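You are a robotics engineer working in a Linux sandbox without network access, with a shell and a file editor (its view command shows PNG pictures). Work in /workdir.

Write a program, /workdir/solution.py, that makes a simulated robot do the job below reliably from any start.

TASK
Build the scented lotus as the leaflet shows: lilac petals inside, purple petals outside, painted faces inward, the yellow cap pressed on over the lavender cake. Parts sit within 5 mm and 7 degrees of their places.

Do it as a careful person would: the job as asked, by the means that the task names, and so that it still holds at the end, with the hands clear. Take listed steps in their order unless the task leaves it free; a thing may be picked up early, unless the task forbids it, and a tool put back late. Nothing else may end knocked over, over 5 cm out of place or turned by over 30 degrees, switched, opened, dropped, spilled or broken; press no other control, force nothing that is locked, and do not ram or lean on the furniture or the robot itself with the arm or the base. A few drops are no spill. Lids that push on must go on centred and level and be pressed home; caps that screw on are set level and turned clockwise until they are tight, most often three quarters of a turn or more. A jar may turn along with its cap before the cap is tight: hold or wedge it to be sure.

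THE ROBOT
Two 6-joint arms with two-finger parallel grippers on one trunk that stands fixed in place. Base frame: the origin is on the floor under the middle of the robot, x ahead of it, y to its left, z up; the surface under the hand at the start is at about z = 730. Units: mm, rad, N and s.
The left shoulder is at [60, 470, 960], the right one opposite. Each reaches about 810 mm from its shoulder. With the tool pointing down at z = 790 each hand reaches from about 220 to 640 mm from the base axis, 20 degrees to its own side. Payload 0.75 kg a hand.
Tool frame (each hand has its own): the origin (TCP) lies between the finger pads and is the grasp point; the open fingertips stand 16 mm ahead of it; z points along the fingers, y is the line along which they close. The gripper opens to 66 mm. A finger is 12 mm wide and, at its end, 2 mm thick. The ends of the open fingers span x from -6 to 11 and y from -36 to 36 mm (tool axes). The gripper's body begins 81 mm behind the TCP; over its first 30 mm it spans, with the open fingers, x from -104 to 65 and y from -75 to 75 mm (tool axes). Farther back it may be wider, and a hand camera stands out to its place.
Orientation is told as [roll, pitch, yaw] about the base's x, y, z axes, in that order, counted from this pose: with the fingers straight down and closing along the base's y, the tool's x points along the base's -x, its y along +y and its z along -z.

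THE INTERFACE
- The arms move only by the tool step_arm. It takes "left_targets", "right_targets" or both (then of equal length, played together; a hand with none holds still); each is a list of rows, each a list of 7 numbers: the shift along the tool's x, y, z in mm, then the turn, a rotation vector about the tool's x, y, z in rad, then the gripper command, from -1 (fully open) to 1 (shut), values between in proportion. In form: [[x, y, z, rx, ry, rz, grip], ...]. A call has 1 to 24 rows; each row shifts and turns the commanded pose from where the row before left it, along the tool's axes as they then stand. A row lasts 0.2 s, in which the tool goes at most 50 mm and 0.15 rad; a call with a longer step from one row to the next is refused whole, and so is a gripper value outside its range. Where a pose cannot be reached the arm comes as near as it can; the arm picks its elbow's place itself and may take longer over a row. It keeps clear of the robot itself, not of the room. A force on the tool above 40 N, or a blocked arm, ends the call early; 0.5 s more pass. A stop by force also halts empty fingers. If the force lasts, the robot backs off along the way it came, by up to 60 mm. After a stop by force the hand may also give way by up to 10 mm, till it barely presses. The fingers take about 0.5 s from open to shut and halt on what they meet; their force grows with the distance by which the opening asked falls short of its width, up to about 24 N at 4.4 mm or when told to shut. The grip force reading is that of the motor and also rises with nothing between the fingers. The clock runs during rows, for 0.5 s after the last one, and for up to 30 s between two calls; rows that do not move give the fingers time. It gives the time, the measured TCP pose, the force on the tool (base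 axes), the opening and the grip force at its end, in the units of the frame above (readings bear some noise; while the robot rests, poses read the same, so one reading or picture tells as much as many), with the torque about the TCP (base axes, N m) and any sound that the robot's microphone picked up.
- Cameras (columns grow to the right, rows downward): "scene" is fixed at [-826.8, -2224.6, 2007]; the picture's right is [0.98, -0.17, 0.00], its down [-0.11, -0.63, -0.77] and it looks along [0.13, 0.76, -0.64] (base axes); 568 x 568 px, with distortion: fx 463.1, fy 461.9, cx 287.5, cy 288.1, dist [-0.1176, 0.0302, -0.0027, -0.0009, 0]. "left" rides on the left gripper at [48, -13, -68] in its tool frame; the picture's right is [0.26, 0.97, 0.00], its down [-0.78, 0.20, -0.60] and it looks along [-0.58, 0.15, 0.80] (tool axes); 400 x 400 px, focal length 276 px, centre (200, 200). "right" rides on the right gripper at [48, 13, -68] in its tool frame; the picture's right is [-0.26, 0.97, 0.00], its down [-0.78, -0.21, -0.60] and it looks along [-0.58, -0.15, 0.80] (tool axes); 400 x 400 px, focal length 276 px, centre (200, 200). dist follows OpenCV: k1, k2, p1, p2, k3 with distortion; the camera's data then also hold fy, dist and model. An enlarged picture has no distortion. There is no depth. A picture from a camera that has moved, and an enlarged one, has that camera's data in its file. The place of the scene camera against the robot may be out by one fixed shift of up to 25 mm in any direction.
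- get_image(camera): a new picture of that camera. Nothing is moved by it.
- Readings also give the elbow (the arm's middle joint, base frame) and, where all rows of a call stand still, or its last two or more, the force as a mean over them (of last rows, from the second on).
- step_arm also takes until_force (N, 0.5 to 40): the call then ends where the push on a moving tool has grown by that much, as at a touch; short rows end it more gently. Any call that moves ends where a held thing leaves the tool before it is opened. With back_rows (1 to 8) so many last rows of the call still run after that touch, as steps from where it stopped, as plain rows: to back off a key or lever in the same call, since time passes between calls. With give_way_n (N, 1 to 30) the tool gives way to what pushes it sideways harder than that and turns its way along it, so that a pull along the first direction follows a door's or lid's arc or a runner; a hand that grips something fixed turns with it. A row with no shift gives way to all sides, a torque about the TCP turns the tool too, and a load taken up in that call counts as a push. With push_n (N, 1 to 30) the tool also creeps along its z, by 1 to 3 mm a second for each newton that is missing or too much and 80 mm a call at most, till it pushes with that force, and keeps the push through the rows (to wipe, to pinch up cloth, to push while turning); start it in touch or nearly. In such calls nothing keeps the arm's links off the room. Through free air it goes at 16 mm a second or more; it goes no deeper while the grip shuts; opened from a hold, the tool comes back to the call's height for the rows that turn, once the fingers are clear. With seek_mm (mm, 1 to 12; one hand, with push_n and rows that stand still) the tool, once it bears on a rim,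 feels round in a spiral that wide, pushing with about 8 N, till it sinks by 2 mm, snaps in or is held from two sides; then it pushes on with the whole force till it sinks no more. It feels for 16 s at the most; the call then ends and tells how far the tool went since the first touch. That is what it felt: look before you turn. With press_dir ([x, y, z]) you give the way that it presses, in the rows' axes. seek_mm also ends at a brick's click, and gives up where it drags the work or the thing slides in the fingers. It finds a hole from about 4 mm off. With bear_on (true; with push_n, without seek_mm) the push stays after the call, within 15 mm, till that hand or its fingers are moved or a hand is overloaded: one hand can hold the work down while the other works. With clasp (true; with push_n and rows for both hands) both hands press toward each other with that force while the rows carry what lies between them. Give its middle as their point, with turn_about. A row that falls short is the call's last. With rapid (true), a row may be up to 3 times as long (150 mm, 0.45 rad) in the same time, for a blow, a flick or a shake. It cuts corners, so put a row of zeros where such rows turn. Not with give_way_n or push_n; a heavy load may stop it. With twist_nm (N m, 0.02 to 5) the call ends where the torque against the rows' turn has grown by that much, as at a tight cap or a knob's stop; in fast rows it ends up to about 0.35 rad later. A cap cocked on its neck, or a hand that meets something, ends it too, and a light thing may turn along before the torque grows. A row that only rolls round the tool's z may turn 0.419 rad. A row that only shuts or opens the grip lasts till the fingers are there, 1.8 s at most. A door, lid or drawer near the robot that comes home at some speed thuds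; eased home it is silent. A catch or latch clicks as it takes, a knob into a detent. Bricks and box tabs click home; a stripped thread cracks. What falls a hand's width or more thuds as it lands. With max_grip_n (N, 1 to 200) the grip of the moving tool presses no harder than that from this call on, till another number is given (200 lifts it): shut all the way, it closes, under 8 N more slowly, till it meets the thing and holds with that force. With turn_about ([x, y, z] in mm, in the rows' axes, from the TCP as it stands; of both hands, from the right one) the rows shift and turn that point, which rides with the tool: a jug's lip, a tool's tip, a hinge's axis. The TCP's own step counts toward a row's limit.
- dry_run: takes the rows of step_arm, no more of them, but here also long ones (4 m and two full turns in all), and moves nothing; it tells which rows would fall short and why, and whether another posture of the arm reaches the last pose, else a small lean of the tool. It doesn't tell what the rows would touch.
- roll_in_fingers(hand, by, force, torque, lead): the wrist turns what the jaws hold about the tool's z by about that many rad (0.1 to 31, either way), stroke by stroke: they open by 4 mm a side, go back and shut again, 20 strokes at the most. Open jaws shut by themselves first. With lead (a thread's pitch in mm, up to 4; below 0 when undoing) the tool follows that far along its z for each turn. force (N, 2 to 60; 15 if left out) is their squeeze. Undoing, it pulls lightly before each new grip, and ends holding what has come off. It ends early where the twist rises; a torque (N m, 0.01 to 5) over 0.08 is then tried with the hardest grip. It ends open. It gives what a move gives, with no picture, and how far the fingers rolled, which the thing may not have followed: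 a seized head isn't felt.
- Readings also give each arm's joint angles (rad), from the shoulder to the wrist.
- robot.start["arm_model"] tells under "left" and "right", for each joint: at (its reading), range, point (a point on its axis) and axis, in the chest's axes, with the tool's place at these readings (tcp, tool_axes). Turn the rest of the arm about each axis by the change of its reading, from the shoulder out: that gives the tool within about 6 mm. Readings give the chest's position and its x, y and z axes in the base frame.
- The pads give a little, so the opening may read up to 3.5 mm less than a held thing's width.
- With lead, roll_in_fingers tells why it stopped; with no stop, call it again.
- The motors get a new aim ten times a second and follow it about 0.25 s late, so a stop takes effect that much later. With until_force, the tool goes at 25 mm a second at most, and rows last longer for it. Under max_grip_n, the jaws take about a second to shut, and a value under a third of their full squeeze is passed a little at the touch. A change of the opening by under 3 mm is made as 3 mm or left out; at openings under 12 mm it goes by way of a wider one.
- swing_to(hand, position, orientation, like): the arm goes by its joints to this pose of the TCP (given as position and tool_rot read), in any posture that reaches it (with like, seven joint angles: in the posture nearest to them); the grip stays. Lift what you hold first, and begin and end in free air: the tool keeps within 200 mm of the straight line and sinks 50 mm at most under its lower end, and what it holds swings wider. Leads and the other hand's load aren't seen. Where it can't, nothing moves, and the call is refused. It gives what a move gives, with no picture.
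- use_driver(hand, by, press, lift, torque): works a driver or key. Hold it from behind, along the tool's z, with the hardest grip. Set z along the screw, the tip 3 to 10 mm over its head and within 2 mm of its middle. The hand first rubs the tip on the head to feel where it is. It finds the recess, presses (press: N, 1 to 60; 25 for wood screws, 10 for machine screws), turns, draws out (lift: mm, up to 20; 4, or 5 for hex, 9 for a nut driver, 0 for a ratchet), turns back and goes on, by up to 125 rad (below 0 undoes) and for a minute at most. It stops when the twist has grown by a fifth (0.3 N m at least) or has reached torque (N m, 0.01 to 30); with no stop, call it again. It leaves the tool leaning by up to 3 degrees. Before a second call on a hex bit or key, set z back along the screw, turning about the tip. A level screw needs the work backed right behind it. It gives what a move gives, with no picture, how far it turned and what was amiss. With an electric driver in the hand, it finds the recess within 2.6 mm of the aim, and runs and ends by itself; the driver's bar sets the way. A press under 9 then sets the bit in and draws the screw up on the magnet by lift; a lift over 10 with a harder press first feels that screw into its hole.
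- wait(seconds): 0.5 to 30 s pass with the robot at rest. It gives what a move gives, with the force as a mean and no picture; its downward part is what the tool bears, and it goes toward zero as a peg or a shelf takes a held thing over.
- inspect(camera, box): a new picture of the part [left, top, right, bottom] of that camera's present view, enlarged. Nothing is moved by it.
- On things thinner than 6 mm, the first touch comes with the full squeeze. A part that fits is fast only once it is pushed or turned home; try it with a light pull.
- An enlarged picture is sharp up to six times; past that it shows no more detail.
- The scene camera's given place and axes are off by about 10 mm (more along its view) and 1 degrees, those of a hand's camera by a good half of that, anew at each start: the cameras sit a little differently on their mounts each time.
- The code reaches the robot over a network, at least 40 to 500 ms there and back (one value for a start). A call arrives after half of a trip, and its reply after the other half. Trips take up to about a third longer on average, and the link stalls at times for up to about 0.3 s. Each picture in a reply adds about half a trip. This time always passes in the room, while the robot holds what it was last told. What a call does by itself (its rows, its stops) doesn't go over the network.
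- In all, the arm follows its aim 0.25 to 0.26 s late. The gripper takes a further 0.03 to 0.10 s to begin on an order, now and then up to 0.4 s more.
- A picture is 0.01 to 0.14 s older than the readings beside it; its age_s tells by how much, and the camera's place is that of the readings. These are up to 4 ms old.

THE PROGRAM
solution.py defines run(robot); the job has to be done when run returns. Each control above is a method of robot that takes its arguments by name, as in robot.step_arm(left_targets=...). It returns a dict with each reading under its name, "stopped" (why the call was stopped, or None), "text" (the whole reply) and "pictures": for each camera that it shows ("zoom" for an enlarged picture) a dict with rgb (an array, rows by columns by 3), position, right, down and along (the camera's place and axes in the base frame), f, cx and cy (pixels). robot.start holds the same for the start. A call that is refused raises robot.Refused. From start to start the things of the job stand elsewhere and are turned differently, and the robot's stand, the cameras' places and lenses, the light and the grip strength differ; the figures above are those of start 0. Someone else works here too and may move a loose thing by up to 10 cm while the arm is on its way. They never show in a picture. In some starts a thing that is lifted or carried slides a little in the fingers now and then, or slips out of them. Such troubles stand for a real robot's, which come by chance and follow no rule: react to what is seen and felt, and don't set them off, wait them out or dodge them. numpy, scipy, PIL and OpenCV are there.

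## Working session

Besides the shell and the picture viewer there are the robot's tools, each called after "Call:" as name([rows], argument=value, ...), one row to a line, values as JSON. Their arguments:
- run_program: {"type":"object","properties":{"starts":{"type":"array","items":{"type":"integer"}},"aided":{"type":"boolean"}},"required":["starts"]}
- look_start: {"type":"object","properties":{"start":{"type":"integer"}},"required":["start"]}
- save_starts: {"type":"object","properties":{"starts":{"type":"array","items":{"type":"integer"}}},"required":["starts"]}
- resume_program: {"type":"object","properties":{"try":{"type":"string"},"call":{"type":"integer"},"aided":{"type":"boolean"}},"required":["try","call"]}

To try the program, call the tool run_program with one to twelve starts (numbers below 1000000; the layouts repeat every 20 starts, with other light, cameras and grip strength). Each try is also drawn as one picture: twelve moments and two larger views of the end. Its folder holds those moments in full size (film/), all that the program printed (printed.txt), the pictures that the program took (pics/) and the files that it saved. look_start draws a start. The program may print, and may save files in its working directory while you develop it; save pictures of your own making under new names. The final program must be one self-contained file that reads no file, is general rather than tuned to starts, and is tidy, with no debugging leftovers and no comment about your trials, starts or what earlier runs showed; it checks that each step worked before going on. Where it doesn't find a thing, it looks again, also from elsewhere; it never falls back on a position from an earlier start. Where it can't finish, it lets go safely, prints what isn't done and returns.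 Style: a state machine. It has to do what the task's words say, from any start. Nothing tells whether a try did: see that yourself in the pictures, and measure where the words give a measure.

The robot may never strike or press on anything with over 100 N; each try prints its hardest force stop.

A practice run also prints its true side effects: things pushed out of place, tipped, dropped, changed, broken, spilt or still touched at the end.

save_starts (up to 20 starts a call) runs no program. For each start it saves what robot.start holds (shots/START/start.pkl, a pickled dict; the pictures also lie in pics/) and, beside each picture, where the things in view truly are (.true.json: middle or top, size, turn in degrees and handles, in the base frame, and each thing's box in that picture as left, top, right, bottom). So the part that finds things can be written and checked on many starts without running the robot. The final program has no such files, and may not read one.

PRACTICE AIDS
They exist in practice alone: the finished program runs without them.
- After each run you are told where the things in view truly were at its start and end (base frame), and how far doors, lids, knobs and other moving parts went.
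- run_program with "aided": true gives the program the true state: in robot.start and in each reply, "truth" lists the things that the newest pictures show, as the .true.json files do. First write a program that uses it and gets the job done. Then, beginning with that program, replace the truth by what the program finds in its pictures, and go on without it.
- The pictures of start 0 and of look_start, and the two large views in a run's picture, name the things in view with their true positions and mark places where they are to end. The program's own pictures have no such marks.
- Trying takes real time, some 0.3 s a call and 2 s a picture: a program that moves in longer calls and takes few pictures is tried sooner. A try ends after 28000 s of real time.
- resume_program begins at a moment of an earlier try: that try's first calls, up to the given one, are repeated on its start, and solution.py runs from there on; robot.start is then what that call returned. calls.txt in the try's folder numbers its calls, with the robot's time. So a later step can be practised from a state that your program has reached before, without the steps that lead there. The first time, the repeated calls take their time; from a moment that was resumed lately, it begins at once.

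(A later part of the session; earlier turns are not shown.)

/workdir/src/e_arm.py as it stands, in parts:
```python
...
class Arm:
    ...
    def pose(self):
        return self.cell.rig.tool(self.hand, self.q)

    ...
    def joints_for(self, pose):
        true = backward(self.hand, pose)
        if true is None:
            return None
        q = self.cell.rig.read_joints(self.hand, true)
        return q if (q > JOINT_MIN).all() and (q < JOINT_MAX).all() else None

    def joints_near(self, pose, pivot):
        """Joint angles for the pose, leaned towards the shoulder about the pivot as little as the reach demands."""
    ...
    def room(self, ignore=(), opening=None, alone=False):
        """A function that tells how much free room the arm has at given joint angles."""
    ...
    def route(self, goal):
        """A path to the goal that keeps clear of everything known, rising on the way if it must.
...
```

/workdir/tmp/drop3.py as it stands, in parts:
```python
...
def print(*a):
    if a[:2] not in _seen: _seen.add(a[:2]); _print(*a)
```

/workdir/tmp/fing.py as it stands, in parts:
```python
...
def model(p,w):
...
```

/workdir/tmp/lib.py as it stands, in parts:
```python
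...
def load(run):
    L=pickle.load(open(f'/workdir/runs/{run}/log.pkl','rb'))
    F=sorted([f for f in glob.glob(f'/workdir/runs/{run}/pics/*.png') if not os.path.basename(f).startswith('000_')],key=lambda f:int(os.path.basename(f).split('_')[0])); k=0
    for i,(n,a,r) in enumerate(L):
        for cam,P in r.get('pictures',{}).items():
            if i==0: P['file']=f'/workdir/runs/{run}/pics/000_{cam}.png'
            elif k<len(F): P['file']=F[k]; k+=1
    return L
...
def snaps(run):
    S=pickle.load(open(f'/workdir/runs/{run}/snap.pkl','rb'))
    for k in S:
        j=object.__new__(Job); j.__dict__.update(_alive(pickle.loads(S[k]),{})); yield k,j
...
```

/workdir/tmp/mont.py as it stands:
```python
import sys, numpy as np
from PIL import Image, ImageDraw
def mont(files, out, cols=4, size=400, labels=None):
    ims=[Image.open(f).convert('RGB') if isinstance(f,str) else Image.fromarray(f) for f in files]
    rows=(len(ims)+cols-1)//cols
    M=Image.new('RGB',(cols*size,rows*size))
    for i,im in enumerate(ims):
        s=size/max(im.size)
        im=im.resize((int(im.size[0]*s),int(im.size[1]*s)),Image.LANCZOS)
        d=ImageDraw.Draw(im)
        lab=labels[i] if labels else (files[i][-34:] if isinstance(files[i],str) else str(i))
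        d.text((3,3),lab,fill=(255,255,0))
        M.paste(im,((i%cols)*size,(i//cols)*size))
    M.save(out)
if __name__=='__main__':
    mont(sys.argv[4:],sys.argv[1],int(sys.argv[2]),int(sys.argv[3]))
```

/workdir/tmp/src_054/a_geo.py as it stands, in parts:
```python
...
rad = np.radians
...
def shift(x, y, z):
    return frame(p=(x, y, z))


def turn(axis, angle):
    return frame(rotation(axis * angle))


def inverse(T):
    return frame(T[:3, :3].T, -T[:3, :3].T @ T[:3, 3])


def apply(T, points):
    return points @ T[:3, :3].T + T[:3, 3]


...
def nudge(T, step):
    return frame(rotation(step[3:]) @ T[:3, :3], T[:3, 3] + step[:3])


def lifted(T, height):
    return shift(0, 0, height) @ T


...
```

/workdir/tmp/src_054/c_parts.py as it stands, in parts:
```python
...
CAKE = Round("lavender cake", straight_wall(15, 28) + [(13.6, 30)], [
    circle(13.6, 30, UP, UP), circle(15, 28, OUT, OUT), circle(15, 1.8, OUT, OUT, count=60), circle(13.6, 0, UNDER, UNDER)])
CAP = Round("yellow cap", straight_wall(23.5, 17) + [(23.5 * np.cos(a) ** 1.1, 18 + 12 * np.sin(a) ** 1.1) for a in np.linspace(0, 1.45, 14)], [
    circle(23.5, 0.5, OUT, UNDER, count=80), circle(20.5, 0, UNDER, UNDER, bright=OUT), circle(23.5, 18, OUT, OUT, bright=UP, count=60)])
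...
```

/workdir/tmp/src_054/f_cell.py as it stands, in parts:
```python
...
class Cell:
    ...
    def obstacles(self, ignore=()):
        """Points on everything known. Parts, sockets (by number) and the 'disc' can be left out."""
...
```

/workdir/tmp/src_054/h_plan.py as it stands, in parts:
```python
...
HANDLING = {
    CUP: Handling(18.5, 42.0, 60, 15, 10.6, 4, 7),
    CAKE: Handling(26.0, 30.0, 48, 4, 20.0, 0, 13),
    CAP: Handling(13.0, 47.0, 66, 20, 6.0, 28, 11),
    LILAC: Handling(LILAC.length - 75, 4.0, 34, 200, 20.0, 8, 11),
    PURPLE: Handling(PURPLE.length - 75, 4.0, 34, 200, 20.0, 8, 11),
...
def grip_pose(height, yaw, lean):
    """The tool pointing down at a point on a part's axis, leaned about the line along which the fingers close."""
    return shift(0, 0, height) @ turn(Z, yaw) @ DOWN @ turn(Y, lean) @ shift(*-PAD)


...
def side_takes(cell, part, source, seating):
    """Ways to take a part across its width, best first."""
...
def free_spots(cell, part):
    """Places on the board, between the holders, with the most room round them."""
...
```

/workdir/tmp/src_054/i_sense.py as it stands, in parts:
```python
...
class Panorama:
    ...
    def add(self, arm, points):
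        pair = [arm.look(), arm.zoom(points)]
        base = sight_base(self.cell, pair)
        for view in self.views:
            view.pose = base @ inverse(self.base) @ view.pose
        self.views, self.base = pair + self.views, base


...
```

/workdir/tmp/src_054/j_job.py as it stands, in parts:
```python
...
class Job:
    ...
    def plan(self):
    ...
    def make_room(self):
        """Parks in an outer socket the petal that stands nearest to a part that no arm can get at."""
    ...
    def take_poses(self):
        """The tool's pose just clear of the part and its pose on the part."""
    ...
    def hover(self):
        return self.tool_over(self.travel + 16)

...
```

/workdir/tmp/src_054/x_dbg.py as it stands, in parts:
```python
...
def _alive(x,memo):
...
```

```bash
cd /workdir && cat > tmp/t2.py <<'E'
exec(open('/workdir/tmp/lib.py').read())
import time,copy
rng=np.random.default_rng(int(sys.argv[1])); tally=Counter()
runs=sorted(glob.glob('runs/054_start*'))[int(sys.argv[1])%2::2]
class R:
    class Refused(Exception): pass
def setq(j,arm,q,opening=None):
    r=dict(j.cell.reading); r[arm.hand+'_joint angles']=list(np.insert(q,2,0))
    if opening: r[arm.hand+'_grip_width']=opening
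    j.cell.reading=r
for run in runs:
    run=os.path.basename(run); S=pickle.load(open(f'runs/{run}/snap.pkl','rb')); seen=set()
    for k in S:
        if k[1]!='plan': continue
        def fresh():
            j=object.__new__(Job); j.__dict__.update(_alive(pickle.loads(S[k]),{})); return j
        j=fresh()
        if not j.is_round or j.part.model in seen: continue
        seen.add(j.part.model)
        n=0
        for _ in range(400):
            if n>=5: break
            j=fresh(); cell,part=j.cell,j.part
            d=rng.uniform(-100,100,2)
            if np.linalg.norm(d)>100: continue
            place=shift(*d,0)@part.place
            g=np.linalg.norm(apply(place,part.model.points)[:,None]-cell.obstacles([part]),axis=2).min()
            if not 6<g<35 or place[0,3]<j.home[0,3]-190: continue
            n+=1; part.place=place
            for a in cell.arms.values(): setq(j,a,a.resting,66)
            st=j.plan().__name__
            if st=='make_room':
                try: st='room:'+j.make_room().__name__
                except Setback as e: st='room:fail'
                tally[st]+=1; print(run,part.model.name,place[:3,3].round(),round(g),st) if st=='room:fail' else 0; continue
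            j.arm=arm=j.grasp.arm; setq(j,arm,arm.q,j.grasp.opening)
            above,tool=j.take_poses()
            if arm.route(arm.joints_for(above)) is None: tally['no way in']+=1; print(run,part.model.name,place[:3,3].round(),'no way in'); continue
            tool=nudge(tool,np.r_[rng.normal(0,1.0,3),rng.normal(0,0.004,3)])
            j.held=inverse(tool)@cell.pose(part)@j.grasp.take; j.held[1,3]=0
            arm.load=apply(j.held,part.model.points); part.place=None
            q=arm.joints_near(lifted(tool,31),tool[:3,3]); setq(j,arm,q,j.grasp.width); j.aside=np.zeros(2)
            goal=arm.joints_for(j.hover())
            path=None if goal is None else arm.route(goal)
            st='no goal' if goal is None else 'no way out' if path is None else 'ok' if len(path)<75 else 'slow'
            tally[st]+=1
            if path is None: print(run,part.model.name,place[:3,3].round(),st,arm.room()(q))
print(tally)
E
(timeout 550 python3 tmp/t2.py 0 > tmp/o0.txt 2>&1 &  timeout 550 python3 tmp/t2.py 1 > tmp/o1.txt 2>&1; wait); cat tmp/o0.txt tmp/o1.txt
```

```text
054_start214 lavender cake [755. 309. 744.] 27 room:fail
054_start214 yellow cap [669. -82. 738.] 30 room:fail
054_start214 yellow cap [617. -52. 738.] 6 room:fail
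054_start218 lavender cake [647. 272. 741.] 7 room:fail
054_start218 lavender cake [647. 283. 741.] 6 room:fail
Counter({'ok': 79, 'room:fail': 5, 'room:approach': 3, 'slow': 3})
Counter({'ok': 86, 'room:approach': 3, 'slow': 1})
```

```bash
cd /workdir && cat > tmp/t1.py <<'E'
exec(open('/workdir/tmp/lib.py').read())
for run in sorted(glob.glob('runs/054_start*')):
    run=os.path.basename(run); out={}
    for k,j in snaps(run):
        if k[1]=='plan' and j.is_round: out.setdefault(j.part.model.name[-4:],[]).append(tuple(j.part.place[:2,3].round().astype(int).tolist()))
    print(run,j.home[:2,3].round(),{k:v[:3] for k,v in out.items()})
E
python3 tmp/t1.py; grep -h "not where it was" runs/0[2-5]*/printed.txt | sort | uniq -c
```

```text
054_start214 [561.  34.] {' cup': [(522, 263)], 'cake': [(712, 376), (712, 376)], ' cap': [(586, -135)]}
054_start215 [458.  28.] {' cup': [(577, 313)], 'cake': [(500, 427)], ' cap': [(471, -170)]}
054_start216 [460.  23.] {' cup': [(347, -140)], 'cake': [(538, 269)], ' cap': [(353, -352)]}
054_start217 [506. 133.] {' cup': [(444, 507), (448, 507)], 'cake': [(578, 443)], ' cap': [(306, -6)]}
054_start218 [463.  25.] {' cup': [(369, 395)], 'cake': [(561, 289)], ' cap': [(369, -137)]}
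054_start219 [465.  29.] {' cup': [(520, 260)], 'cake': [(282, 153)], ' cap': [(562, -192)]}
054_start220 [466.  28.] {' cup': [(458, 187), (459, 188)], 'cake': [(518, 216)], ' cap': [(329, -321), (304, -242), (308, -240)]}
054_start221 [464.  35.] {' cup': [(312, 343), (313, 341), (363, 342)], 'cake': [(349, 223)], ' cap': [(467, -127)]}
054_start222 [514.  72.] {' cup': [(510, 273)], 'cake': [(589, 322)], ' cap': [(468, -82)]}
054_start223 [468.  31.] {' cup': [(292, 86)], 'cake': [(368, 182)], ' cap': [(578, -206)]}
054_start224 [463.  27.] {' cup': [(395, 389)], 'cake': [(509, 192)], ' cap': [(457, -184)]}
054_start225 [463.  75.] {' cup': [(599, 356)], 'cake': [(447, 260)], ' cap': [(379, -113)]}
      5 Setback: the lavender cake is not where it was None
      5 Setback: the lilac petal is not where it was None
      1 Setback: the purple petal is not where it was None
      5 Setback: the scent cup is not where it was None
      4 Setback: the yellow cap is not where it was None
```

```bash
cd /workdir && cat > tmp/t1.py <<'E'
exec(open('/workdir/tmp/lib.py').read())
for run,model,xy in (('054_start214',CAP,(669,-82)),('054_start214',CAP,(617,-52)),('054_start214',CAKE,(755,309)),('054_start218',CAKE,(647,272)),('054_start218',CAKE,(647,283))):
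    for k,j in snaps(run):
        if k[1]=='plan' and j.part.model is model: break
    part,cell=j.part,j.cell; part.place[:2,3]=xy
    t1=side_takes(cell,part,part.place,True); t2=side_takes(cell,part,part.place,False)
    print(run,model.name,xy,part.place[:3,2],'takes',[(t.arm.hand[0],round(np.degrees(np.arccos(-t.grip[2,2]))),round(t.cost,1)) for t in t1],[(t.arm.hand[0],round(np.degrees(np.arccos(-t.grip[2,2]))),round(t.cost,1)) for t in t2],'spots',free_spots(cell,part)[:,:2].round().tolist())
    for arm in cell.arms.values():
        room=arm.room([part],66 if model is CAP else 38,alone=True); best=[]
        for lean in (0,20,36,52,70):
            b=[(round(min(room(q) for q in qs),1)) for a in range(0,360,10) for tool in [part.place@turn(Z,rad(a))@grip_pose(HANDLING[model].hold,0,rad(lean))] for qs in [[arm.joints_for(p) for p in (tool,lifted(tool,32),tool@shift(0,0,-45))]] if all(q is not None for q in qs)]
            best.append((lean,len(b),max(b,default=None)))
        print('   ',arm.hand,best)
E
python3 tmp/t1.py
```

```text
054_start214 yellow cap (669, -82) [-0. -0.  1.] takes [] [] spots [[601.0, -167.0], [601.0, 233.0], [401.0, 133.0], [401.0, -67.0], [461.0, -107.0], [521.0, -147.0]]
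    left [(0, 0, None), (20, 0, None), (36, 0, None), (52, 0, None), (70, 0, None)]
    right [(0, 0, None), (20, 0, None), (36, 0, None), (52, 3, np.float64(-18.4)), (70, 0, None)]
054_start214 yellow cap (617, -52) [-0. -0.  1.] takes [] [] spots [[601.0, -167.0], [601.0, 233.0], [401.0, 133.0], [401.0, -67.0], [461.0, -107.0], [521.0, -147.0]]
    left [(0, 0, None), (20, 0, None), (36, 0, None), (52, 0, None), (70, 0, None)]
    right [(0, 0, None), (20, 0, None), (36, 5, np.float64(0.0)), (52, 5, np.float64(-18.4)), (70, 2, np.float64(-63.9))]
054_start214 lavender cake (755, 309) [1.  0.1 0. ] takes [] [] spots [[601.0, 233.0], [401.0, -67.0], [401.0, 133.0], [481.0, 193.0], [461.0, -107.0], [641.0, 293.0]]
    left [(0, 0, None), (20, 0, None), (36, 0, None), (52, 0, None), (70, 0, None)]
    right [(0, 0, None), (20, 0, None), (36, 0, None), (52, 0, None), (70, 0, None)]
054_start218 lavender cake (647, 272) [-0. -0.  1.] takes [] [] spots [[504.0, -176.0], [504.0, 224.0], [304.0, 124.0], [384.0, 184.0], [544.0, -236.0], [304.0, -56.0]]
    left [(0, 0, None), (20, 13, np.float64(0.0)), (36, 13, np.float64(0.0)), (52, 11, np.float64(-3.7)), (70, 8, np.float64(-49.2))]
    right [(0, 0, None), (20, 0, None), (36, 0, None), (52, 0, None), (70, 0, None)]
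054_start218 lavender cake (647, 283) [-0. -0.  1.] takes [] [] spots [[504.0, -176.0], [504.0, 224.0], [304.0, 124.0], [384.0, 184.0], [544.0, -236.0], [304.0, -56.0]]
    left [(0, 0, None), (20, 13, np.float64(0.0)), (36, 15, np.float64(0.0)), (52, 12, np.float64(-3.7)), (70, 8, np.float64(-49.2))]
    right [(0, 0, None), (20, 0, None), (36, 0, None), (52, 0, None), (70, 0, None)]
```

```bash
cd /workdir && cat src/a_geo.py src/b_vis.py src/d_rig.py
```

```text
from collections import Counter
from dataclasses import dataclass, replace
from itertools import product, takewhile

import cv2
import numpy as np
from scipy.spatial.transform import Rotation

# ---------------------------------------------------------------- geometry

X, Y, Z = np.eye(3)
rad = np.radians


def unit(v):
    return v / (np.linalg.norm(v, axis=-1, keepdims=True) + 1e-12)


def wrap(angle, period=2 * np.pi):
    return (angle + period / 2) % period - period / 2


def heading(v):
    return np.arctan2(v[1], v[0])


def direction(azimuth, elevation=0.0):
    flat = np.cos(elevation)
    return np.array([flat * np.cos(azimuth), flat * np.sin(azimuth), np.sin(elevation)])


def rotation(vector):
    return cv2.Rodrigues(np.asarray(vector, float))[0]


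def rotation_vector(R):
    return Rotation.from_matrix(R).as_rotvec()


def frame(R=np.eye(3), p=(0, 0, 0)):
    T = np.eye(4)
    T[:3, :3], T[:3, 3] = R, p
    return T


def shift(x, y, z):
    return frame(p=(x, y, z))


def turn(axis, angle):
    return frame(rotation(axis * angle))


def inverse(T):
    return frame(T[:3, :3].T, -T[:3, :3].T @ T[:3, 3])


def apply(T, points):
    return points @ T[:3, :3].T + T[:3, 3]


def gap(A, B):
    """Shift and turn (outer axes) that take pose A to pose B."""
    return np.r_[B[:3, 3] - A[:3, 3], rotation_vector(B[:3, :3] @ A[:3, :3].T)]


def nudge(T, step):
    return frame(rotation(step[3:]) @ T[:3, :3], T[:3, 3] + step[:3])


def lifted(T, height):
    return shift(0, 0, height) @ T


def about(pivot, vector):
    """A turn by this rotation vector about a point."""
    R = rotation(vector)
    return frame(R, pivot - R @ pivot)


def swing(a, b):
    """The shortest rotation vector that takes direction a to direction b."""
    normal = np.cross(a, b)
    return unit(normal) * np.arctan2(np.linalg.norm(normal), a @ b)


def skew(v):
    return np.array([[0, -v[2], v[1]], [v[2], 0, -v[0]], [-v[1], v[0], 0]])


def nearest_rotation(columns):
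    u, _, v = np.linalg.svd(np.array(columns, float).T)
    return u @ v


# -------------------------------------------------------------- kinematics

HANDS = ("left", "right")
SIDE = {"left": -1, "right": 1}
SHOULDER = {"left": np.array([60, 470, 960.0]), "right": np.array([60, -470, 960.0])}
UPPER_ARM, UPPER_BEND, FOREARM, HAND_LENGTH = 305.85, 0.196, 300.0, 199.7
JOINT_MIN = np.array([-2.95, -1.7, 0.36, -2.4, 0.22, -2.98])
JOINT_MAX = np.array([2.95, 1.195, 2.9, 2.4, 2.12, 2.98])
STIFFNESS = np.array([140, 260, 260, 100, 200, 50]) * 1000.0
DOWN = turn(Y, np.pi)
MOUNT = {
    "left": frame(nearest_rotation([[.26, .97, 0], [-.78, .2, -.6], [-.58, .15, .8]]), [48, -13, -68]),
    "right": frame(nearest_rotation([[-.26, .97, 0], [-.78, -.21, -.6], [-.58, -.15, .8]]), [48, 13, -68]),
}


def chain(hand, q):
    """Tool pose, joint axes and a point on each axis."""
    s = SIDE[hand]
    waist = rotation(Z * s * q[0])
    fore = waist @ rotation(Y * (q[1] + q[2]))
    rolled = fore @ rotation(Z * s * q[3])
    pitched = rolled @ rotation(Y * q[4])
    elbow = SHOULDER[hand] + UPPER_ARM * direction(s * q[0], np.pi / 2 - q[1] - UPPER_BEND)
    wrist = elbow + FOREARM * fore[:, 2]
    tool = frame(pitched @ rotation(Z * s * q[5]), wrist + HAND_LENGTH * pitched[:, 2])
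    axes = np.array([s * Z, waist[:, 1], waist[:, 1], s * fore[:, 2], rolled[:, 1], s * pitched[:, 2]])
    return tool, axes, np.array([SHOULDER[hand], SHOULDER[hand], elbow, wrist, wrist, wrist])


def forward(hand, q):
    return chain(hand, q)[0]


def jacobian(hand, q, point):
    _, axes, origins = chain(hand, q)
    return np.vstack([np.cross(axes, point - origins).T, axes.T])


def backward(hand, T):
    """Joint angles for a tool pose, elbow up and wrist pitched down; None if it is too far."""
    s = SIDE[hand]
    wrist = T[:3, 3] - HAND_LENGTH * T[:3, 2] - SHOULDER[hand]
    c = (wrist @ wrist - UPPER_ARM ** 2 - FOREARM ** 2) / (2 * UPPER_ARM * FOREARM)
    if abs(c) > 1:
        return None
    bend, azimuth = np.arccos(c), heading(wrist)
    lean = np.arctan2(np.hypot(*wrist[:2]), wrist[2]) - np.arctan2(FOREARM * np.sin(bend), UPPER_ARM + FOREARM * c)
    M = (rotation(Z * azimuth) @ rotation(Y * (lean + bend))).T @ T[:3, :3]
    return np.array([s * azimuth, lean - UPPER_BEND, bend + UPPER_BEND, s * heading(M[:, 2]),
                     np.arccos(np.clip(M[2, 2], -1, 1)), s * np.arctan2(M[2, 1], -M[2, 0])])


def hand_moment(hand, q):
    """Per joint: the lever of the hand's weight, in hand lengths."""
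    tool, axes, _ = chain(hand, q)
    return axes @ np.cross(tool[:3, 2], -Z)


# ------------------------------------------------------------------ vision

class View:
    """A picture with the estimated pose of its camera and a mask of the hand's own fingers."""

    def __init__(self, picture, pose, tone=None):
        self.rgb = picture["rgb"].astype(np.float32)
        self.pose, self.tone = pose, tone
        self.f = picture["f"]
        self.centre = np.array([picture["cx"], picture["cy"]]) - 0.5
        r, g, b = np.moveaxis(self.rgb, 2, 0)
        channels = np.dstack([0.3 * r + 0.5 * g + 0.2 * b, 0.7 * (g - 0.5 * (r + b)), 0.4 * (r - b)])
        self.channels = cv2.GaussianBlur(channels, (0, 0), 0.8)
        self.free = np.ones(r.shape, np.uint8)

    @property
    def eye(self):
        return self.pose[:3, 3]

    def project(self, points):
        local = (points - self.eye) @ self.pose[:3, :3]
        return local[..., :2] / np.maximum(local[..., 2:], 1.0) * self.f + self.centre

    def rays(self, pixels):
        flat = (pixels - self.centre) / self.f
        return unit(np.concatenate([flat, np.ones_like(flat[..., :1])], -1) @ self.pose[:3, :3].T)

    def hit_level(self, pixels, height):
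        rays = self.rays(pixels)
        return self.eye + rays * (height - self.eye[2]) / np.minimum(rays[..., 2:], -1e-3)

    def cover(self, corners, margin=3):
        """Marks the convex body with these corners as hiding what lies behind it."""
        hull = cv2.convexHull(np.clip(self.project(corners), -2e4, 2e4).astype(np.int32))
        cv2.fillConvexPoly(self.free, hull, 0)
        cv2.polylines(self.free, [hull], True, 0, 2 * margin)

    def shows(self, points):
        return sample(self.free.astype(np.float32), self.project(points), cv2.BORDER_CONSTANT) > 0.99


def sample(image, pixels, border=cv2.BORDER_REPLICATE):
    flat = np.clip(pixels, -1e4, 1e4).astype(np.float32).reshape(-1, 2)
    count = len(flat)
    grid = np.resize(flat, (count // 1024 + 1, 1024, 2))
    values = cv2.remap(image, grid, None, cv2.INTER_LINEAR, borderMode=border)
    return values.reshape(-1, *image.shape[2:])[:count].reshape(pixels.shape[:-1] + image.shape[2:])


# A model's edges are rows of: point, tangent, the direction of the brighter side (or zeros),
# the normals of the two faces that meet there, and the kind of edge.
RIDGE, CREASE, SUNKEN = 0, 1, 2
NONE = np.zeros(3)


def segment(a, b, count, normals=(NONE, NONE), kind=RIDGE, bright=NONE, trim=0.8):
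    length = np.linalg.norm(b - a)
    along = (b - a) / length
    points = a + np.outer(trim + (np.arange(count) + 0.5) / count * (length - 2 * trim), along)
    return np.hstack([points, np.tile(np.r_[along, bright, normals[0], normals[1], kind], (count, 1))])


def circle(radius, height, first, second, kind=RIDGE, bright=(0, 0), count=48):
    """An edge round the z axis; its normals are given as (outward, upward)."""
    out = np.array([direction(a) for a in (np.arange(count) + 0.5) * 2 * np.pi / count])
    parts = [r * out + z * Z for r, z in ((radius, height), bright, first, second)]
    return np.hstack([parts[0], np.cross(Z, out), *parts[1:], np.full((count, 1), kind)])


def moved(T, edges):
    vectors = (edges[:, :15].reshape(-1, 5, 3) @ T[:3, :3].T).reshape(-1, 15)
    vectors[:, :3] += T[:3, 3]
    return np.hstack([vectors, edges[:, 15:]])


def facing(edges, eye):
    sight = unit(eye - edges[:, :3])
    first, second = (edges[:, 9:12] * sight).sum(1), (edges[:, 12:15] * sight).sum(1)
    return edges[np.where(edges[:, 15] == CREASE, np.minimum(first, second), np.maximum(first, second)) > 0.06]


def behind_box(points, eye, pose, low, high, skip=0.3):
    """Which points the box hides from the eye."""
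    back = inverse(pose)
    start = apply(back, points)
    way = apply(back, eye) - start
    length = np.linalg.norm(way, axis=1)
    way = way / length[:, None] + 1e-9
    a, b = (low - start) / way, (high - start) / way
    enter, leave = np.minimum(a, b).max(1), np.maximum(a, b).min(1)
    return (enter < leave) & (leave > skip) & (enter < length)


def behind_cylinder(points, eye, radius, low, high):
    """Which points a cylinder round the z axis hides from the eye."""
    way = eye - points
    limits = np.clip((np.array([low, high]) - points[:, 2:]) / (way[:, 2:] + 1e-9), 0, 1)
    nearest = np.clip(-(points * way)[:, :2].sum(1) / ((way[:, :2] ** 2).sum(1) + 1e-9), limits.min(1), limits.max(1))
    return (np.linalg.norm((points + nearest[:, None] * way)[:, :2], axis=1) < radius) & (np.ptp(limits, axis=1) > 0)


def image_normals(view, edges):
    """Pixels of the edge points, their tangents and normals, and which way along the normal is brighter."""
    pixels = view.project(edges[:, :3])
    tangents = (view.project(edges[:, :3] + 0.3 * edges[:, 3:6]) - pixels) / 0.3
    normals = unit(tangents)[:, ::-1] * [-1, 1]
    side = ((view.project(edges[:, :3] + 0.3 * edges[:, 6:9]) - pixels) * normals).sum(1)
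    return pixels, tangents, normals, np.sign(side.round(6))


def search_edges(view, edges, reach):
    """For each edge point the five strongest steps in the picture along its normal: offsets and strengths."""
    pixels, tangents, normals, side = image_normals(view, edges)
    stride = unit(tangents) * np.clip(0.5 * np.linalg.norm(tangents, axis=1, keepdims=True), 0.7, 3)
    across = np.arange(-reach - 2, reach + 3)[None, :, None] * normals[:, None]
    profile = sum(sample(view.channels, (pixels + k * stride)[:, None] + across) for k in (-1.5, -0.5, 0.5, 1.5)) / 4
    slope = (profile[:, 2:] - profile[:, :-2]) / 2
    strength = np.linalg.norm(slope, axis=2) * np.where(side[:, None] * slope[..., 0] < 0, 0.4, 1)
    before, here, after = strength[:, :-2], strength[:, 1:-1], strength[:, 2:]
    peak = (here > before) & (here >= after)
    offsets = np.arange(-reach, reach + 1) + peak * 0.5 * (before - after) / np.minimum(before - 2 * here + after, -1e-6)
    best = np.argsort(-here * peak, 1)[:, :5]
    return normals, np.take_along_axis(offsets, best, 1), np.take_along_axis(here * peak, best, 1)


class Fit:
    """The pose at which a model's edges lie on those of the pictures, coarse to fine.

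    'info' is the inverse covariance that the pictures give, 'match' the share of edge points found."""

    def __init__(self, views, model, guess, spread, scales, hidden=None, contrast=2.0):
        self.pose, self.info, self.match, self.count = guess, np.zeros((6, 6)), 0.0, 0
        prior = np.linalg.inv(spread) if np.ndim(spread) == 2 else np.diag(np.asarray(spread, float) ** -2)
        for scale in scales:
            groups = [self._gather(view, model, scale, hidden) for view in views]
            groups = [g for g in groups if g]
            if not groups:
                self.match = 0.0
                return
            step, pull = np.zeros(6), prior @ gap(self.pose, guess)
            for _ in range(5):
                self.info, push, found = np.zeros((6, 6)), pull.copy(), []
                for rows, offsets, strengths, sigma in groups:
                    trust = strengths ** 2 / (strengths ** 2 + contrast ** 2)
                    votes = trust * np.exp(-0.5 * ((offsets - (rows @ step)[:, None]) / sigma) ** 2)
                    total = votes.sum(1)
                    weight = total / (total + 0.15) * np.sqrt(trust.max(1))
                    self.info += rows.T @ (rows * weight[:, None]) / (4 * sigma ** 2)
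                    push += rows.T @ (weight * (votes * offsets).sum(1) / (total + 1e-12)) / (4 * sigma ** 2)
                    found.append(weight)
                step = np.linalg.solve(self.info + prior, push)
            self.pose = nudge(self.pose, step)
            self.match, self.count = np.concatenate(found).mean(), sum(map(len, found))

    def _gather(self, view, model, scale, hidden):
        edges = moved(self.pose, model.edges(apply(inverse(self.pose), view.eye)))
        usable = view.shows(edges[:, :3]) & (np.linalg.norm(np.cross(edges[:, 3:6], unit(edges[:, :3] - view.eye)), axis=1) > 0.15)
        if hidden:
            usable &= ~hidden(edges[:, :3], view.eye)
        edges = edges[usable]
        if len(edges) < 8:
            return None
        local = apply(inverse(view.pose), edges[:, :3])
        sigma = max(scale * view.f / np.median(local[:, 2]), 0.7)
        normals, offsets, strengths = search_edges(view, edges, int(2.5 * sigma + 2))
        slide = np.c_[normals, -(normals * local[:, :2]).sum(1) / local[:, 2]] * view.f / local[:, 2:] @ view.pose[:3, :3].T
        return np.c_[slide, np.cross(edges[:, :3] - self.pose[:3, 3], slide)], offsets, strengths, sigma


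# ------------------------------------------------------------- calibration

class Rig:
    """Estimates how the arms and cameras truly stand, from sightings of the fingers and the base.

    Per hand: six joint offsets, the sag of four joints under weight, and the camera's place on its mount."""

    SPREAD = np.r_[[0.03] * 6, [0.008] * 4, 5, 4, 6, [0.008] * 3]
    JOINT_NOISE = 0.0011

    def __init__(self, level):
        self.state = {hand: np.zeros(16) for hand in HANDS}
        self.level = self.first_level = level
        self.mounts = {}
        self.places = []
        self.sightings = []

    @staticmethod
    def _bends(hand, q):
        moment = hand_moment(hand, q)
        sag = np.diag([0, np.sin(q[1] + UPPER_BEND), np.sin(q[1] + q[2]), moment[3], moment[4], 0])
        return np.hstack([np.eye(6), sag[:, 1:5]])

    def true_joints(self, hand, q):
        return q + self._bends(hand, q) @ self.state[hand][:10]

    def read_joints(self, hand, true):
        q = 2 * true - self.true_joints(hand, true)
        return q + true - self.true_joints(hand, q)

    def tool(self, hand, q):
        return forward(hand, self.true_joints(hand, q))

    def mount(self, hand):
        return nudge(MOUNT[hand], self.state[hand][10:])

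    def base(self, index=-1):
        x, y, yaw = self.places[index]
        return shift(x, y, self.level) @ turn(Z, yaw)

    def add_mount(self, hand, mount, info):
        self.mounts[hand] = mount, info
        self.solve()

    def new_place(self, pose):
        self.places.append(np.r_[pose[:2, 3], heading(pose[:, 0])])

    def add_sighting(self, hand, q, base_in_camera, covariance):
        self.sightings.append((hand, q, len(self.places) - 1, base_in_camera, covariance))
        self.solve()

    def sighting_terms(self, hand, q, place, base_in_camera, covariance):
        """Misfit of one sighting, its change with the hand's 16 numbers, and its covariance."""
        true = self.true_joints(hand, q)
        tool = forward(hand, true)
        camera = tool @ self.mount(hand)
        seen = camera @ base_in_camera
        by_joint = jacobian(hand, true, seen[:3, 3])
        R = tool[:3, :3]
        by_mount = np.block([[R, -skew(seen[:3, 3] - camera[:3, 3]) @ R], [np.zeros((3, 3)), R]])
        return (gap(self.base(place), seen), np.hstack([by_joint @ self._bends(hand, q), by_mount]),
                covariance + self.JOINT_NOISE ** 2 * by_joint @ by_joint.T)

    def solve(self):
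        size = 33 + 3 * len(self.places)
        columns = {"left": np.arange(16), "right": np.arange(16, 32)}
        for _ in range(2):
            prior = np.r_[self.SPREAD, self.SPREAD, 2.0, [1e3] * (size - 33)] ** -2.0
            now = np.r_[self.state["left"], self.state["right"], self.level - self.first_level, np.zeros(size - 33)]
            info, push = np.diag(prior), -prior * now
            for hand, (mount, weight) in self.mounts.items():
                cells = columns[hand][10:]
                info[np.ix_(cells, cells)] += weight
                push[cells] += weight @ gap(self.mount(hand), mount)
            for sighting in self.sightings:
                misfit, rows, covariance = self.sighting_terms(*sighting)
                first = 33 + 3 * sighting[2]
                cells = np.r_[columns[sighting[0]], 32, first:first + 3]
                rows = np.hstack([rows, -np.eye(6)[:, [2, 0, 1, 5]]])
                weight = np.linalg.inv(covariance)
                weight = weight / (1 + misfit @ weight @ misfit / 60 * (sighting is not self.sightings[-1]))
                info[np.ix_(cells, cells)] += rows.T @ weight @ rows
                push[cells] -= rows.T @ weight @ misfit
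            step = np.linalg.solve(info, push)
            for hand in HANDS:
                self.state[hand] = self.state[hand] + step[columns[hand]]
            self.level += step[32]
            self.places = [place + step[33 + 3 * i:36 + 3 * i] for i, place in enumerate(self.places)]
```

```bash
cd /workdir && cat src/c_parts.py src/g_find.py
```

```text
# ------------------------------------------------- shapes of hand and parts

OUT, IN, UP, UNDER, MOUTH = (1, 0), (-1, 0), (0, 1), (0, -1), (-0.6, 0.8)


def box_side(out, half, z):
    """The two ends of a rectangle's side that faces the given way."""
    return [np.r_[(out + k * np.cross(Z, out))[:2] * half, z] for k in (-1, 1)]


class Fingers:
    """The fingers at a given opening, in the tool frame."""

    def __init__(self, opening):
        self.opening = opening

    def corners(self, side, back):
        """The cross-section of one finger so far behind its tip."""
        return np.array([[x, side * (self.opening / 2 + y), 16 - back]
                         for x in (-1.52 - 0.35 * back, 8.37 + 0.19 * back) for y in (0.093 * back, 1.56 + 0.45 * back)])

    def edges(self, eye):
        rows = []
        for side in (1, -1):
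            tip, root = self.corners(side, 0), self.corners(side, 34)
            rows += [segment(tip[3], root[3], 20, bright=side * Y + Z), segment(tip[0], root[0], 16, bright=-side * Y),
                     segment(tip[0], tip[2], 6, bright=Z), segment(tip[2], tip[3], 2, bright=Z, trim=0.4)]
        return np.vstack(rows)

    def boxes(self, hand):
        """Boxes that enclose fingers, rail, body, bracket, camera and wrist: low and high corners."""
        y = MOUNT[hand][1, 3]
        boxes = [([-32, -75, -102], [25, 75, -76]), ([-40, -38, -175], [35, 38, -95]),
                 ([-111, -24, -140], [-35, 24, -90]), ([30, y - 15, -100], [66, y + 15, -56]),
                 ([-35, -42, -232], [35, 42, -175])]
        for side in (1, -1):
            for near, far in ((0, 4), (4, 9), (9, 15), (15, 22), (22, 32), (32, 45), (45, 60), (60, 92)):
                corners = np.vstack([self.corners(side, near), self.corners(side, min(far, 64))])
                bulge = 10 * X * (far > 50)
                boxes.append((np.r_[corners.min(0)[:2], 16 - far] - bulge / 2, corners.max(0) + bulge))
        return np.array(boxes, float)

    def covers(self, points, eye):
        boxes = [(low, high) for low, high in self.boxes("left") if low[0] < 0]
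        return np.any([behind_box(points, eye, np.eye(4), low, high) for low, high in boxes], 0)


class Base:
    """The lotus base: origin in the middle of its underside, x towards an inner socket."""

    RADIUS, FLOOR, RING_TOP = 92.0, 24.7, 34.6
    HALF_SOCKET = np.array([5.87, 14.89])

    def __init__(self):
        self.sockets = [turn(Z, rad(36 * k)) @ (shift(76.95, 0, 46.42) @ turn(Y, rad(32)) if k % 2 else
                                                shift(41.81, 0, 49.0) @ turn(Y, rad(12))) for k in range(10)]
        bevel, mouth = (0.7, 0.7), (-0.8, 0.6)
        self.all_edges = np.vstack([moved(s, self._socket_edges(s)) for s in self.sockets] + [
            circle(25.28, self.RING_TOP, UP, OUT, bright=IN), circle(23.27, self.RING_TOP, UP, mouth, bright=OUT),
            circle(21.29, self.RING_TOP - 2.14, mouth, mouth, bright=OUT), circle(25.54, self.FLOOR, OUT, UP, CREASE, OUT),
            circle(self.RADIUS, 4.5, OUT, OUT, count=140), circle(self.RADIUS, 19.34, OUT, bevel, count=140),
            circle(88.18, self.FLOOR, UP, bevel, count=140)])
        block = np.array([[x, y, z] for x in (-6, 6) for y in (-15, -5, 5, 15) for z in (0, -10, -20)])
        self.socket_points = [apply(s, block) for s in self.sockets]
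        self.disc_points = np.vstack([circle(r, z, UP, UP, count=int(r * 0.6))[:, :3] for r, z in (
            (92, 8), (90, 22), (78, self.FLOOR), (66, self.FLOOR), (54, self.FLOOR), (24, self.RING_TOP))])

    def _socket_edges(self, socket):
        def down_to_floor(point):
            return point - Z * (apply(socket, point)[2] - self.FLOOR) / socket[2, 2]

        rows = []
        for out in (X, -X, Y, -Y):
            along, count = np.cross(Z, out), 8 if out[0] else 3
            chamfer = 0.47 * Z - 0.88 * out
            wall = box_side(out, self.HALF_SOCKET, -4)
            feet = [down_to_floor(p) for p in wall]
            rows += [segment(*box_side(out, [5.52, 14.44], 0), count, (Z, out), bright=-out, trim=1.8),
                     segment(*box_side(out, [3.79, 12.81], 0), count, (Z, chamfer), bright=out),
                     segment(*box_side(out, [2.31, 11.25], -2.05), count, (chamfer, chamfer), SUNKEN, out),
                     segment(*feet, count, (out, socket[2, :3]), CREASE)]
            if out[0]:
                rows += [segment(wall[0], feet[0], 7, (out, -along)), segment(wall[1], feet[1], 7, (out, along))]
        return np.vstack(rows)

    def hides(self, points, eye, skip=0.3):
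        half = self.HALF_SOCKET - 0.3
        return np.any([behind_box(points, eye, s, np.r_[-half, -45], np.r_[half, -0.3], skip) for s in self.sockets], 0)

    def covers(self, points, eye):
        return self.hides(points, eye, 0.0) | behind_cylinder(points, eye, 25.3, 0, self.RING_TOP)

    def edges(self, eye):
        edges = facing(self.all_edges, eye)
        return edges[~self.hides(edges[:, :3], eye, np.where(edges[:, 15] == SUNKEN, 6.0, 0.3))]


class Petal:
    """A flat petal: origin at the end of its foot, z along it, the painted face towards -x."""

    FOOT, HALF_THICK = 24.0, 2.0

    def __init__(self, name, length, half_widths):
        self.name, self.length, self.middle = name, length, length / 2 * Z
        self.heights = np.r_[0, 1.2, np.linspace(self.FOOT, length, len(half_widths))]
        self.widths = np.r_[9.8, 11, half_widths]
        self.waist = self.heights[self.widths.argmax()]
        side = np.c_[0 * self.widths, self.widths, self.heights]
        ring = np.vstack([side, side[::-1] * [1, -1, 1], side[:1]])
        rows = []
        for a, b in zip(ring, ring[1:]):
            out, size = unit(np.cross(b - a, X)), np.linalg.norm(b - a)
            if size > 3:
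                count = int(size / (1.2 if max(a[2], b[2]) <= self.FOOT else 3))
                rows += [segment(a + face, b + face, count, (unit(face), out), trim=0.3) for face in (2 * X, -2 * X)]
        rows += [segment(p - 2 * X, p + 2 * X, 6, (Y * np.sign(p[1]), -Z), trim=0.5) for p in ring[[1, -3]]]
        self.all_edges = np.vstack(rows)
        self.points = np.array([[0, k * self.half_width(z), z] for z in np.linspace(0, length, 16) for k in (-1, -0.5, 0, 0.5, 1)])

    def half_width(self, z):
        return np.interp(z, self.heights, self.widths, -9, -9)

    def hides(self, points, eye, margin=0.0):
        way = eye - points
        across = np.where(np.abs(way[:, :1]) < 1e-6, 1e-6, way[:, :1])
        limits = np.clip((np.array([-1, 1]) * (self.HALF_THICK + margin) - points[:, :1]) / across, 0, 1)
        probes = points + np.linspace(limits[:, :1], limits[:, 1:], 9) * way
        return (np.abs(probes[..., 1]) < self.half_width(probes[..., 2]) + margin).any(0) & (np.ptp(limits, axis=1) > 0)

    def covers(self, points, eye):
        return self.hides(points, eye, 1.0)

    def edges(self, eye):
        sight = unit(eye - self.all_edges[:, :3])
        edges = self.all_edges[np.maximum((self.all_edges[:, 9:12] * sight).sum(1), (self.all_edges[:, 12:15] * sight).sum(1)) > 0.01]
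        return edges[~self.hides(edges[:, :3], eye, -0.25)]


class Holder:
    """A block on the board with a slot for a petal's foot: origin on the board, the slot along y."""

    HALF, TOP = np.array([8.3, 17.9]), 20.0
    SEAT = shift(0, 0, 4)

    def __init__(self):
        rows = []
        for out in (X, -X, Y, -Y):
            along, count = np.cross(Z, out), 12 if out[0] else 9
            top, feet, mouth = (box_side(out, *level) for level in ((self.HALF, self.TOP), (self.HALF, 0), ([3.7, 13.2], self.TOP)))
            rows += [segment(*top, count, (Z, out)), segment(*feet, count, (out, Z), CREASE), segment(*mouth, count, (Z, Z), bright=out)]
            if out[0]:
                rows += [segment(top[0], feet[0], 6, (out, -along)), segment(top[1], feet[1], 6, (out, along))]
        self.all_edges = np.vstack(rows)
        self.points = np.array([[x, y, z] for x in (-8, 8) for y in (-18, -6, 6, 18) for z in (8, self.TOP)])

    def covers(self, points, eye):
        return behind_box(points, eye, np.eye(4), np.r_[-self.HALF, 0], np.r_[self.HALF, self.TOP])

    def edges(self, eye):
        return facing(self.all_edges, eye)


class Stand:
    """A petal that leans by a given angle in its holder, in the holder's frame."""

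    def __init__(self, petal, lean):
        self.petal, self.seat = petal, about(12 * Z, lean * Y) @ Holder.SEAT

    def edges(self, eye):
        back = inverse(self.seat)
        block, leaf = HOLDER.edges(eye), moved(self.seat, self.petal.edges(apply(back, eye)))
        return np.vstack([block[~self.petal.covers(apply(back, block[:, :3]), apply(back, eye))], leaf[leaf[:, 2] > Holder.TOP]])


class Round:
    """A round part: origin in the middle of its underside. The wall is given as (radius, height)."""

    def __init__(self, name, wall, rims):
        self.name, self.rims = name, np.vstack(rims)
        wall = np.array(wall, float)
        self.radius, self.length = wall.max(0)
        self.middle = self.length / 2 * Z
        normals = unit(np.gradient(wall, axis=0))[:, ::-1] * [1, -1]
        out = circle(1, 0, NONE[:2], NONE[:2], count=48)[:, :3]
        self.skin = np.concatenate([m[:, :1, None] * out + m[:, 1:, None] * Z for m in (wall, normals)], 2)
        self.points = self.skin[np.linspace(0, len(wall) - 1, 3).astype(int), ::4, :3].reshape(-1, 3)

    def covers(self, points, eye):
        return behind_cylinder(points, eye, self.radius + 0.7, -0.7, self.length + 0.7)

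    def edges(self, eye):
        front = (self.skin[..., 3:] * (eye - self.skin[..., :3])).sum(2, keepdims=True)
        field = np.concatenate([self.skin, front], 2)
        contour = []
        for a, b in ((field, np.roll(field, 1, 1)), (field[1:], field[:-1])):
            crossing = a[..., 6] * b[..., 6] < 0
            a, b = a[crossing], b[crossing]
            contour.append(a + (b - a) * a[:, 6:] / (a[:, 6:] - b[:, 6:]))
        contour = np.vstack(contour)
        tangents = unit(np.cross(contour[:, 3:6], eye - contour[:, :3]))
        return np.vstack([facing(self.rims, eye), np.c_[contour[:, :3], tangents, np.zeros((len(contour), 10))]])


def straight_wall(radius, top):
    return [(radius, z) for z in np.arange(1, top, 1.5)] + [(radius, top)]


BASE, HOLDER = Base(), Holder()
CUP = Round("scent cup", straight_wall(21, 19.5) + [(19.2, 20.5), (19.2, 23), (19.2, 25.2), (17.5, 26)], [
    circle(16.1, 24.85, MOUTH, MOUTH, count=60), circle(17.05, 26, UP, UP, count=60), circle(19.1, 25.4, UP, OUT, count=60),
    circle(19.1, 20.4, OUT, OUT, bright=UP), circle(21, 19.55, OUT, OUT, bright=UP, count=60), circle(21, 1.5, OUT, UNDER, count=60),
    circle(19.4, 0, UNDER, UNDER, count=60)])
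CAKE = Round("lavender cake", straight_wall(15, 28) + [(13.6, 30)], [
    circle(13.6, 30, UP, UP), circle(15, 28, OUT, OUT), circle(15, 1.8, OUT, OUT, count=60), circle(13.6, 0, UNDER, UNDER)])
CAP = Round("yellow cap", straight_wall(23.5, 17) + [(23.5 * np.cos(a) ** 1.1, 18 + 12 * np.sin(a) ** 1.1) for a in np.linspace(0, 1.45, 14)], [
    circle(23.5, 0.5, OUT, UNDER, count=80), circle(20.5, 0, UNDER, UNDER, bright=OUT), circle(23.5, 18, OUT, OUT, bright=UP, count=60)])
LILAC = Petal("lilac petal", 134.0, [11, 13, 15.4, 17.5, 19.6, 20.4, 20.7, 19.9, 18.2, 15.5, 11.3, 6.8, 0.8])
PURPLE = Petal("purple petal", 164.0, [11, 15.6, 20, 23, 24.8, 26.1, 26.1, 24.9, 22.4, 18.8, 14, 8.5, 0.8])




# ----------------------------------------------------------- finding parts

def ramp(value, low, high):
    return np.clip((value - low) / (high - low), 0, 1)


def board_tone(views, base):
    """The colour in which a camera shows the grey board round the base."""
    ring = apply(base, np.vstack([circle(r, 0, UP, UP, count=40)[:, :3] for r in (125, 140)]))
    return np.median(np.vstack([sample(view.rgb, view.project(ring))[view.shows(ring)] for view in views]), 0)


def tints(view):
    """Per pixel: brightness of the weaker of green and blue, and red and blue against green."""
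    r, g, b = np.moveaxis((cv2.GaussianBlur(view.rgb, (0, 0), 0.6) + 3) / (view.tone + 3).astype(np.float32), 2, 0)
    return np.minimum(g, b), np.log(r / g), np.log(b / g)


def colour_mask(view, model):
    """How much each pixel looks like the part, from 0 to 1. Both kinds of petal share one mask."""
    white, red, blue = tints(view)
    if model is CUP:
        neutral = ramp(-np.abs(red - 0.04), -0.22, -0.14) * ramp(-np.abs(blue + 0.08), -0.28, -0.18) * ramp(white, 0.3, 0.4) * view.free
        relief = cv2.morphologyEx(np.log(white), cv2.MORPH_GRADIENT, np.ones((3, 3))) * cv2.erode(neutral, np.ones((5, 5)))
        relief *= ramp(cv2.dilate(white, np.ones((5, 5))), 0.7, 0.95)
        ringed = ramp(cv2.GaussianBlur(ramp(relief, 0.12, 0.3), (0, 0), view.f / 80), 0.06, 0.25)
        return np.maximum(ringed, ramp(white, 1.28, 1.47)) * neutral
    if model is CAP:
        return ramp(-blue, 0.7, 0.95) * ramp(red, -0.1, 0.05) * ramp(-red, -0.5, -0.35)
    if model is CAKE:
        return ramp(blue, 0.12, 0.28) * ramp(blue - red, 0.03, 0.13)
    petal = ramp(blue, 0.0, 0.15) * ramp(red, 0.12, 0.25) * ramp(red - blue, -0.14, -0.04)
    return cv2.morphologyEx(petal, cv2.MORPH_CLOSE, np.ones((5, 5)))


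def bare_mask(view):
    """How much each pixel looks like the unpainted back of a petal."""
    white, red, blue = tints(view)
    return ramp(-np.abs(red - 0.13), -0.08, -0.04) * ramp(-np.abs(blue + 0.16), -0.11, -0.06) * ramp(white, 0.55, 0.7)


def peaks(spots, scores, least, apart, most):
    """Indices of the best spots that lie well apart."""
    chosen, scores = [], scores.copy()
    while len(chosen) < most and scores.max(initial=least) > least:
        chosen.append(scores.argmax())
        scores[np.linalg.norm(spots - spots[chosen[-1]], axis=1) < apart] = least
    return chosen


def floor_grid(centre, half, step=3.0):
    xs, ys = (np.arange(-h, h + 1, step) for h in half)
    return centre + np.stack(np.broadcast_arrays(xs[:, None], ys, 0.0), 2)


def round_candidates(views, model, grid, heights=(15,)):
    """Points over the grid at which the pictures show a patch of the part's colour and size: (score, point), best first."""
    ring = np.array([direction(a)[:2] for a in np.arange(12) * np.pi / 6])
    middles = np.vstack([grid + height * Z for height in heights])
    total, seen = np.zeros(middles.shape[:2]), np.zeros(middles.shape[:2])
    for view in views:
        mask, score, shown = colour_mask(view, model), np.zeros(total.shape), view.shows(middles)
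        size = view.f / np.maximum(apply(inverse(view.pose), middles[shown])[:, None, 2:], 1) * ring
        inner, outer = (sample(mask, view.project(middles[shown])[:, None] + r * size) for r in (0.6 * model.radius, 1.2 * model.radius + 9))
        score[shown] = np.sort(inner - outer, 1)[:, 2:8].mean(1)
        total += 0.3 * score + 0.7 * cv2.dilate(score, np.ones((5, 5))) * shown
        seen += shown
    spots, scores = middles.reshape(-1, 3), (total / (seen + 0.6)).ravel()
    best = peaks(spots, scores, 0.25, 45, 4)
    near = [(np.linalg.norm(spots - spots[i], axis=1) < 25) & (scores > scores[i] - 0.04) for i in best]
    return [(scores[i], spots[plateau].mean(0)) for i, plateau in zip(best, near)]


def mask_share(views, masks, points):
    """For each row of points the share that falls on the masks, over all pictures that show them."""
    total, seen = np.zeros(len(points)), np.zeros(len(points))
    for view, mask in zip(views, masks):
        shown = view.shows(points)
        total += (sample(mask, view.project(points)) * shown).sum(1)
        seen += shown.sum(1)
    return total / (seen + 0.2 * points.shape[1])


def outline_peaks(views, masks, model, spots, turns, most):
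    """The turns of a petal, set on the spots, at which its outline fits the masks best: (pose, score)."""
    heights = np.linspace(30, model.length - 12, 8)
    inside = np.array([[0, k * model.half_width(z), z] for z in heights for k in (-0.75, 0, 0.75)])
    outside = np.array([[0, k * (model.half_width(z) + 7), z] for z in heights for k in (-1, 1)] +
                       [[0, y, z] for y in (-8, 0, 8) for z in (2, model.length + 12)])
    inner, outer = (np.array([mask_share(views, masks, spots[:, None] + apply(T, points)) for T in turns]) for points in (inside, outside))
    scores = inner - 0.8 * outer
    return [(shift(*spots[i]) @ turns[scores[:, i].argmax()], scores[:, i].max()) for i in peaks(spots, scores.max(0), 0.3, 35, most)]


def standing_candidates(views, grid):
    """Upright petals whose outline fits the patches of petal colour: (model, pose, score)."""
    masks = [colour_mask(view, LILAC) for view in views]
    depths = [mask * ramp(tints(view)[1], 0.5, 0.7) for view, mask in zip(views, masks)]
    spots = grid.reshape(-1, 3) + Holder.SEAT[:3, 3]
    spine = np.linspace(35, 115, 6)[:, None] * Z
    spots = spots[mask_share(views, masks, spots[:, None] + spine) > 0.4]
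    purple = mask_share(views, depths, spots[:, None] + spine) > 0.2
    turns = [turn(Z, yaw) for yaw in rad(np.arange(0, 180, 20))]
    return [(model, *peak) for model, own in ((LILAC, spots[~purple]), (PURPLE, spots[purple]))
            for peak in outline_peaks(views, masks, model, own, turns, 8)]


def lying(model, yaw, roll=0.0):
    """A part laid on its side with its middle at the origin; without a roll a petal shows its painted face."""
    return turn(Z, yaw) @ turn(Y, np.pi / 2) @ turn(Z, roll) @ shift(*-model.middle)


def fallen_candidates(views, model, grid):
    """Poses of a lying petal, either face up, whose outline fits the patches of that face's colour."""
    spots, found = np.vstack([grid[::2, ::2].reshape(-1, 3) + height * Z for height in (2, 14, 26, 44)]), []
    for roll, masks in ((0, [colour_mask(view, model) for view in views]), (np.pi, [bare_mask(view) for view in views])):
        own = spots[mask_share(views, masks, spots[:, None]) > 0.5]
        found += outline_peaks(views, masks, model, own, [lying(model, yaw, roll) for yaw in rad(np.arange(0, 360, 10))], 2)
    return [pose for pose, _ in found]
```

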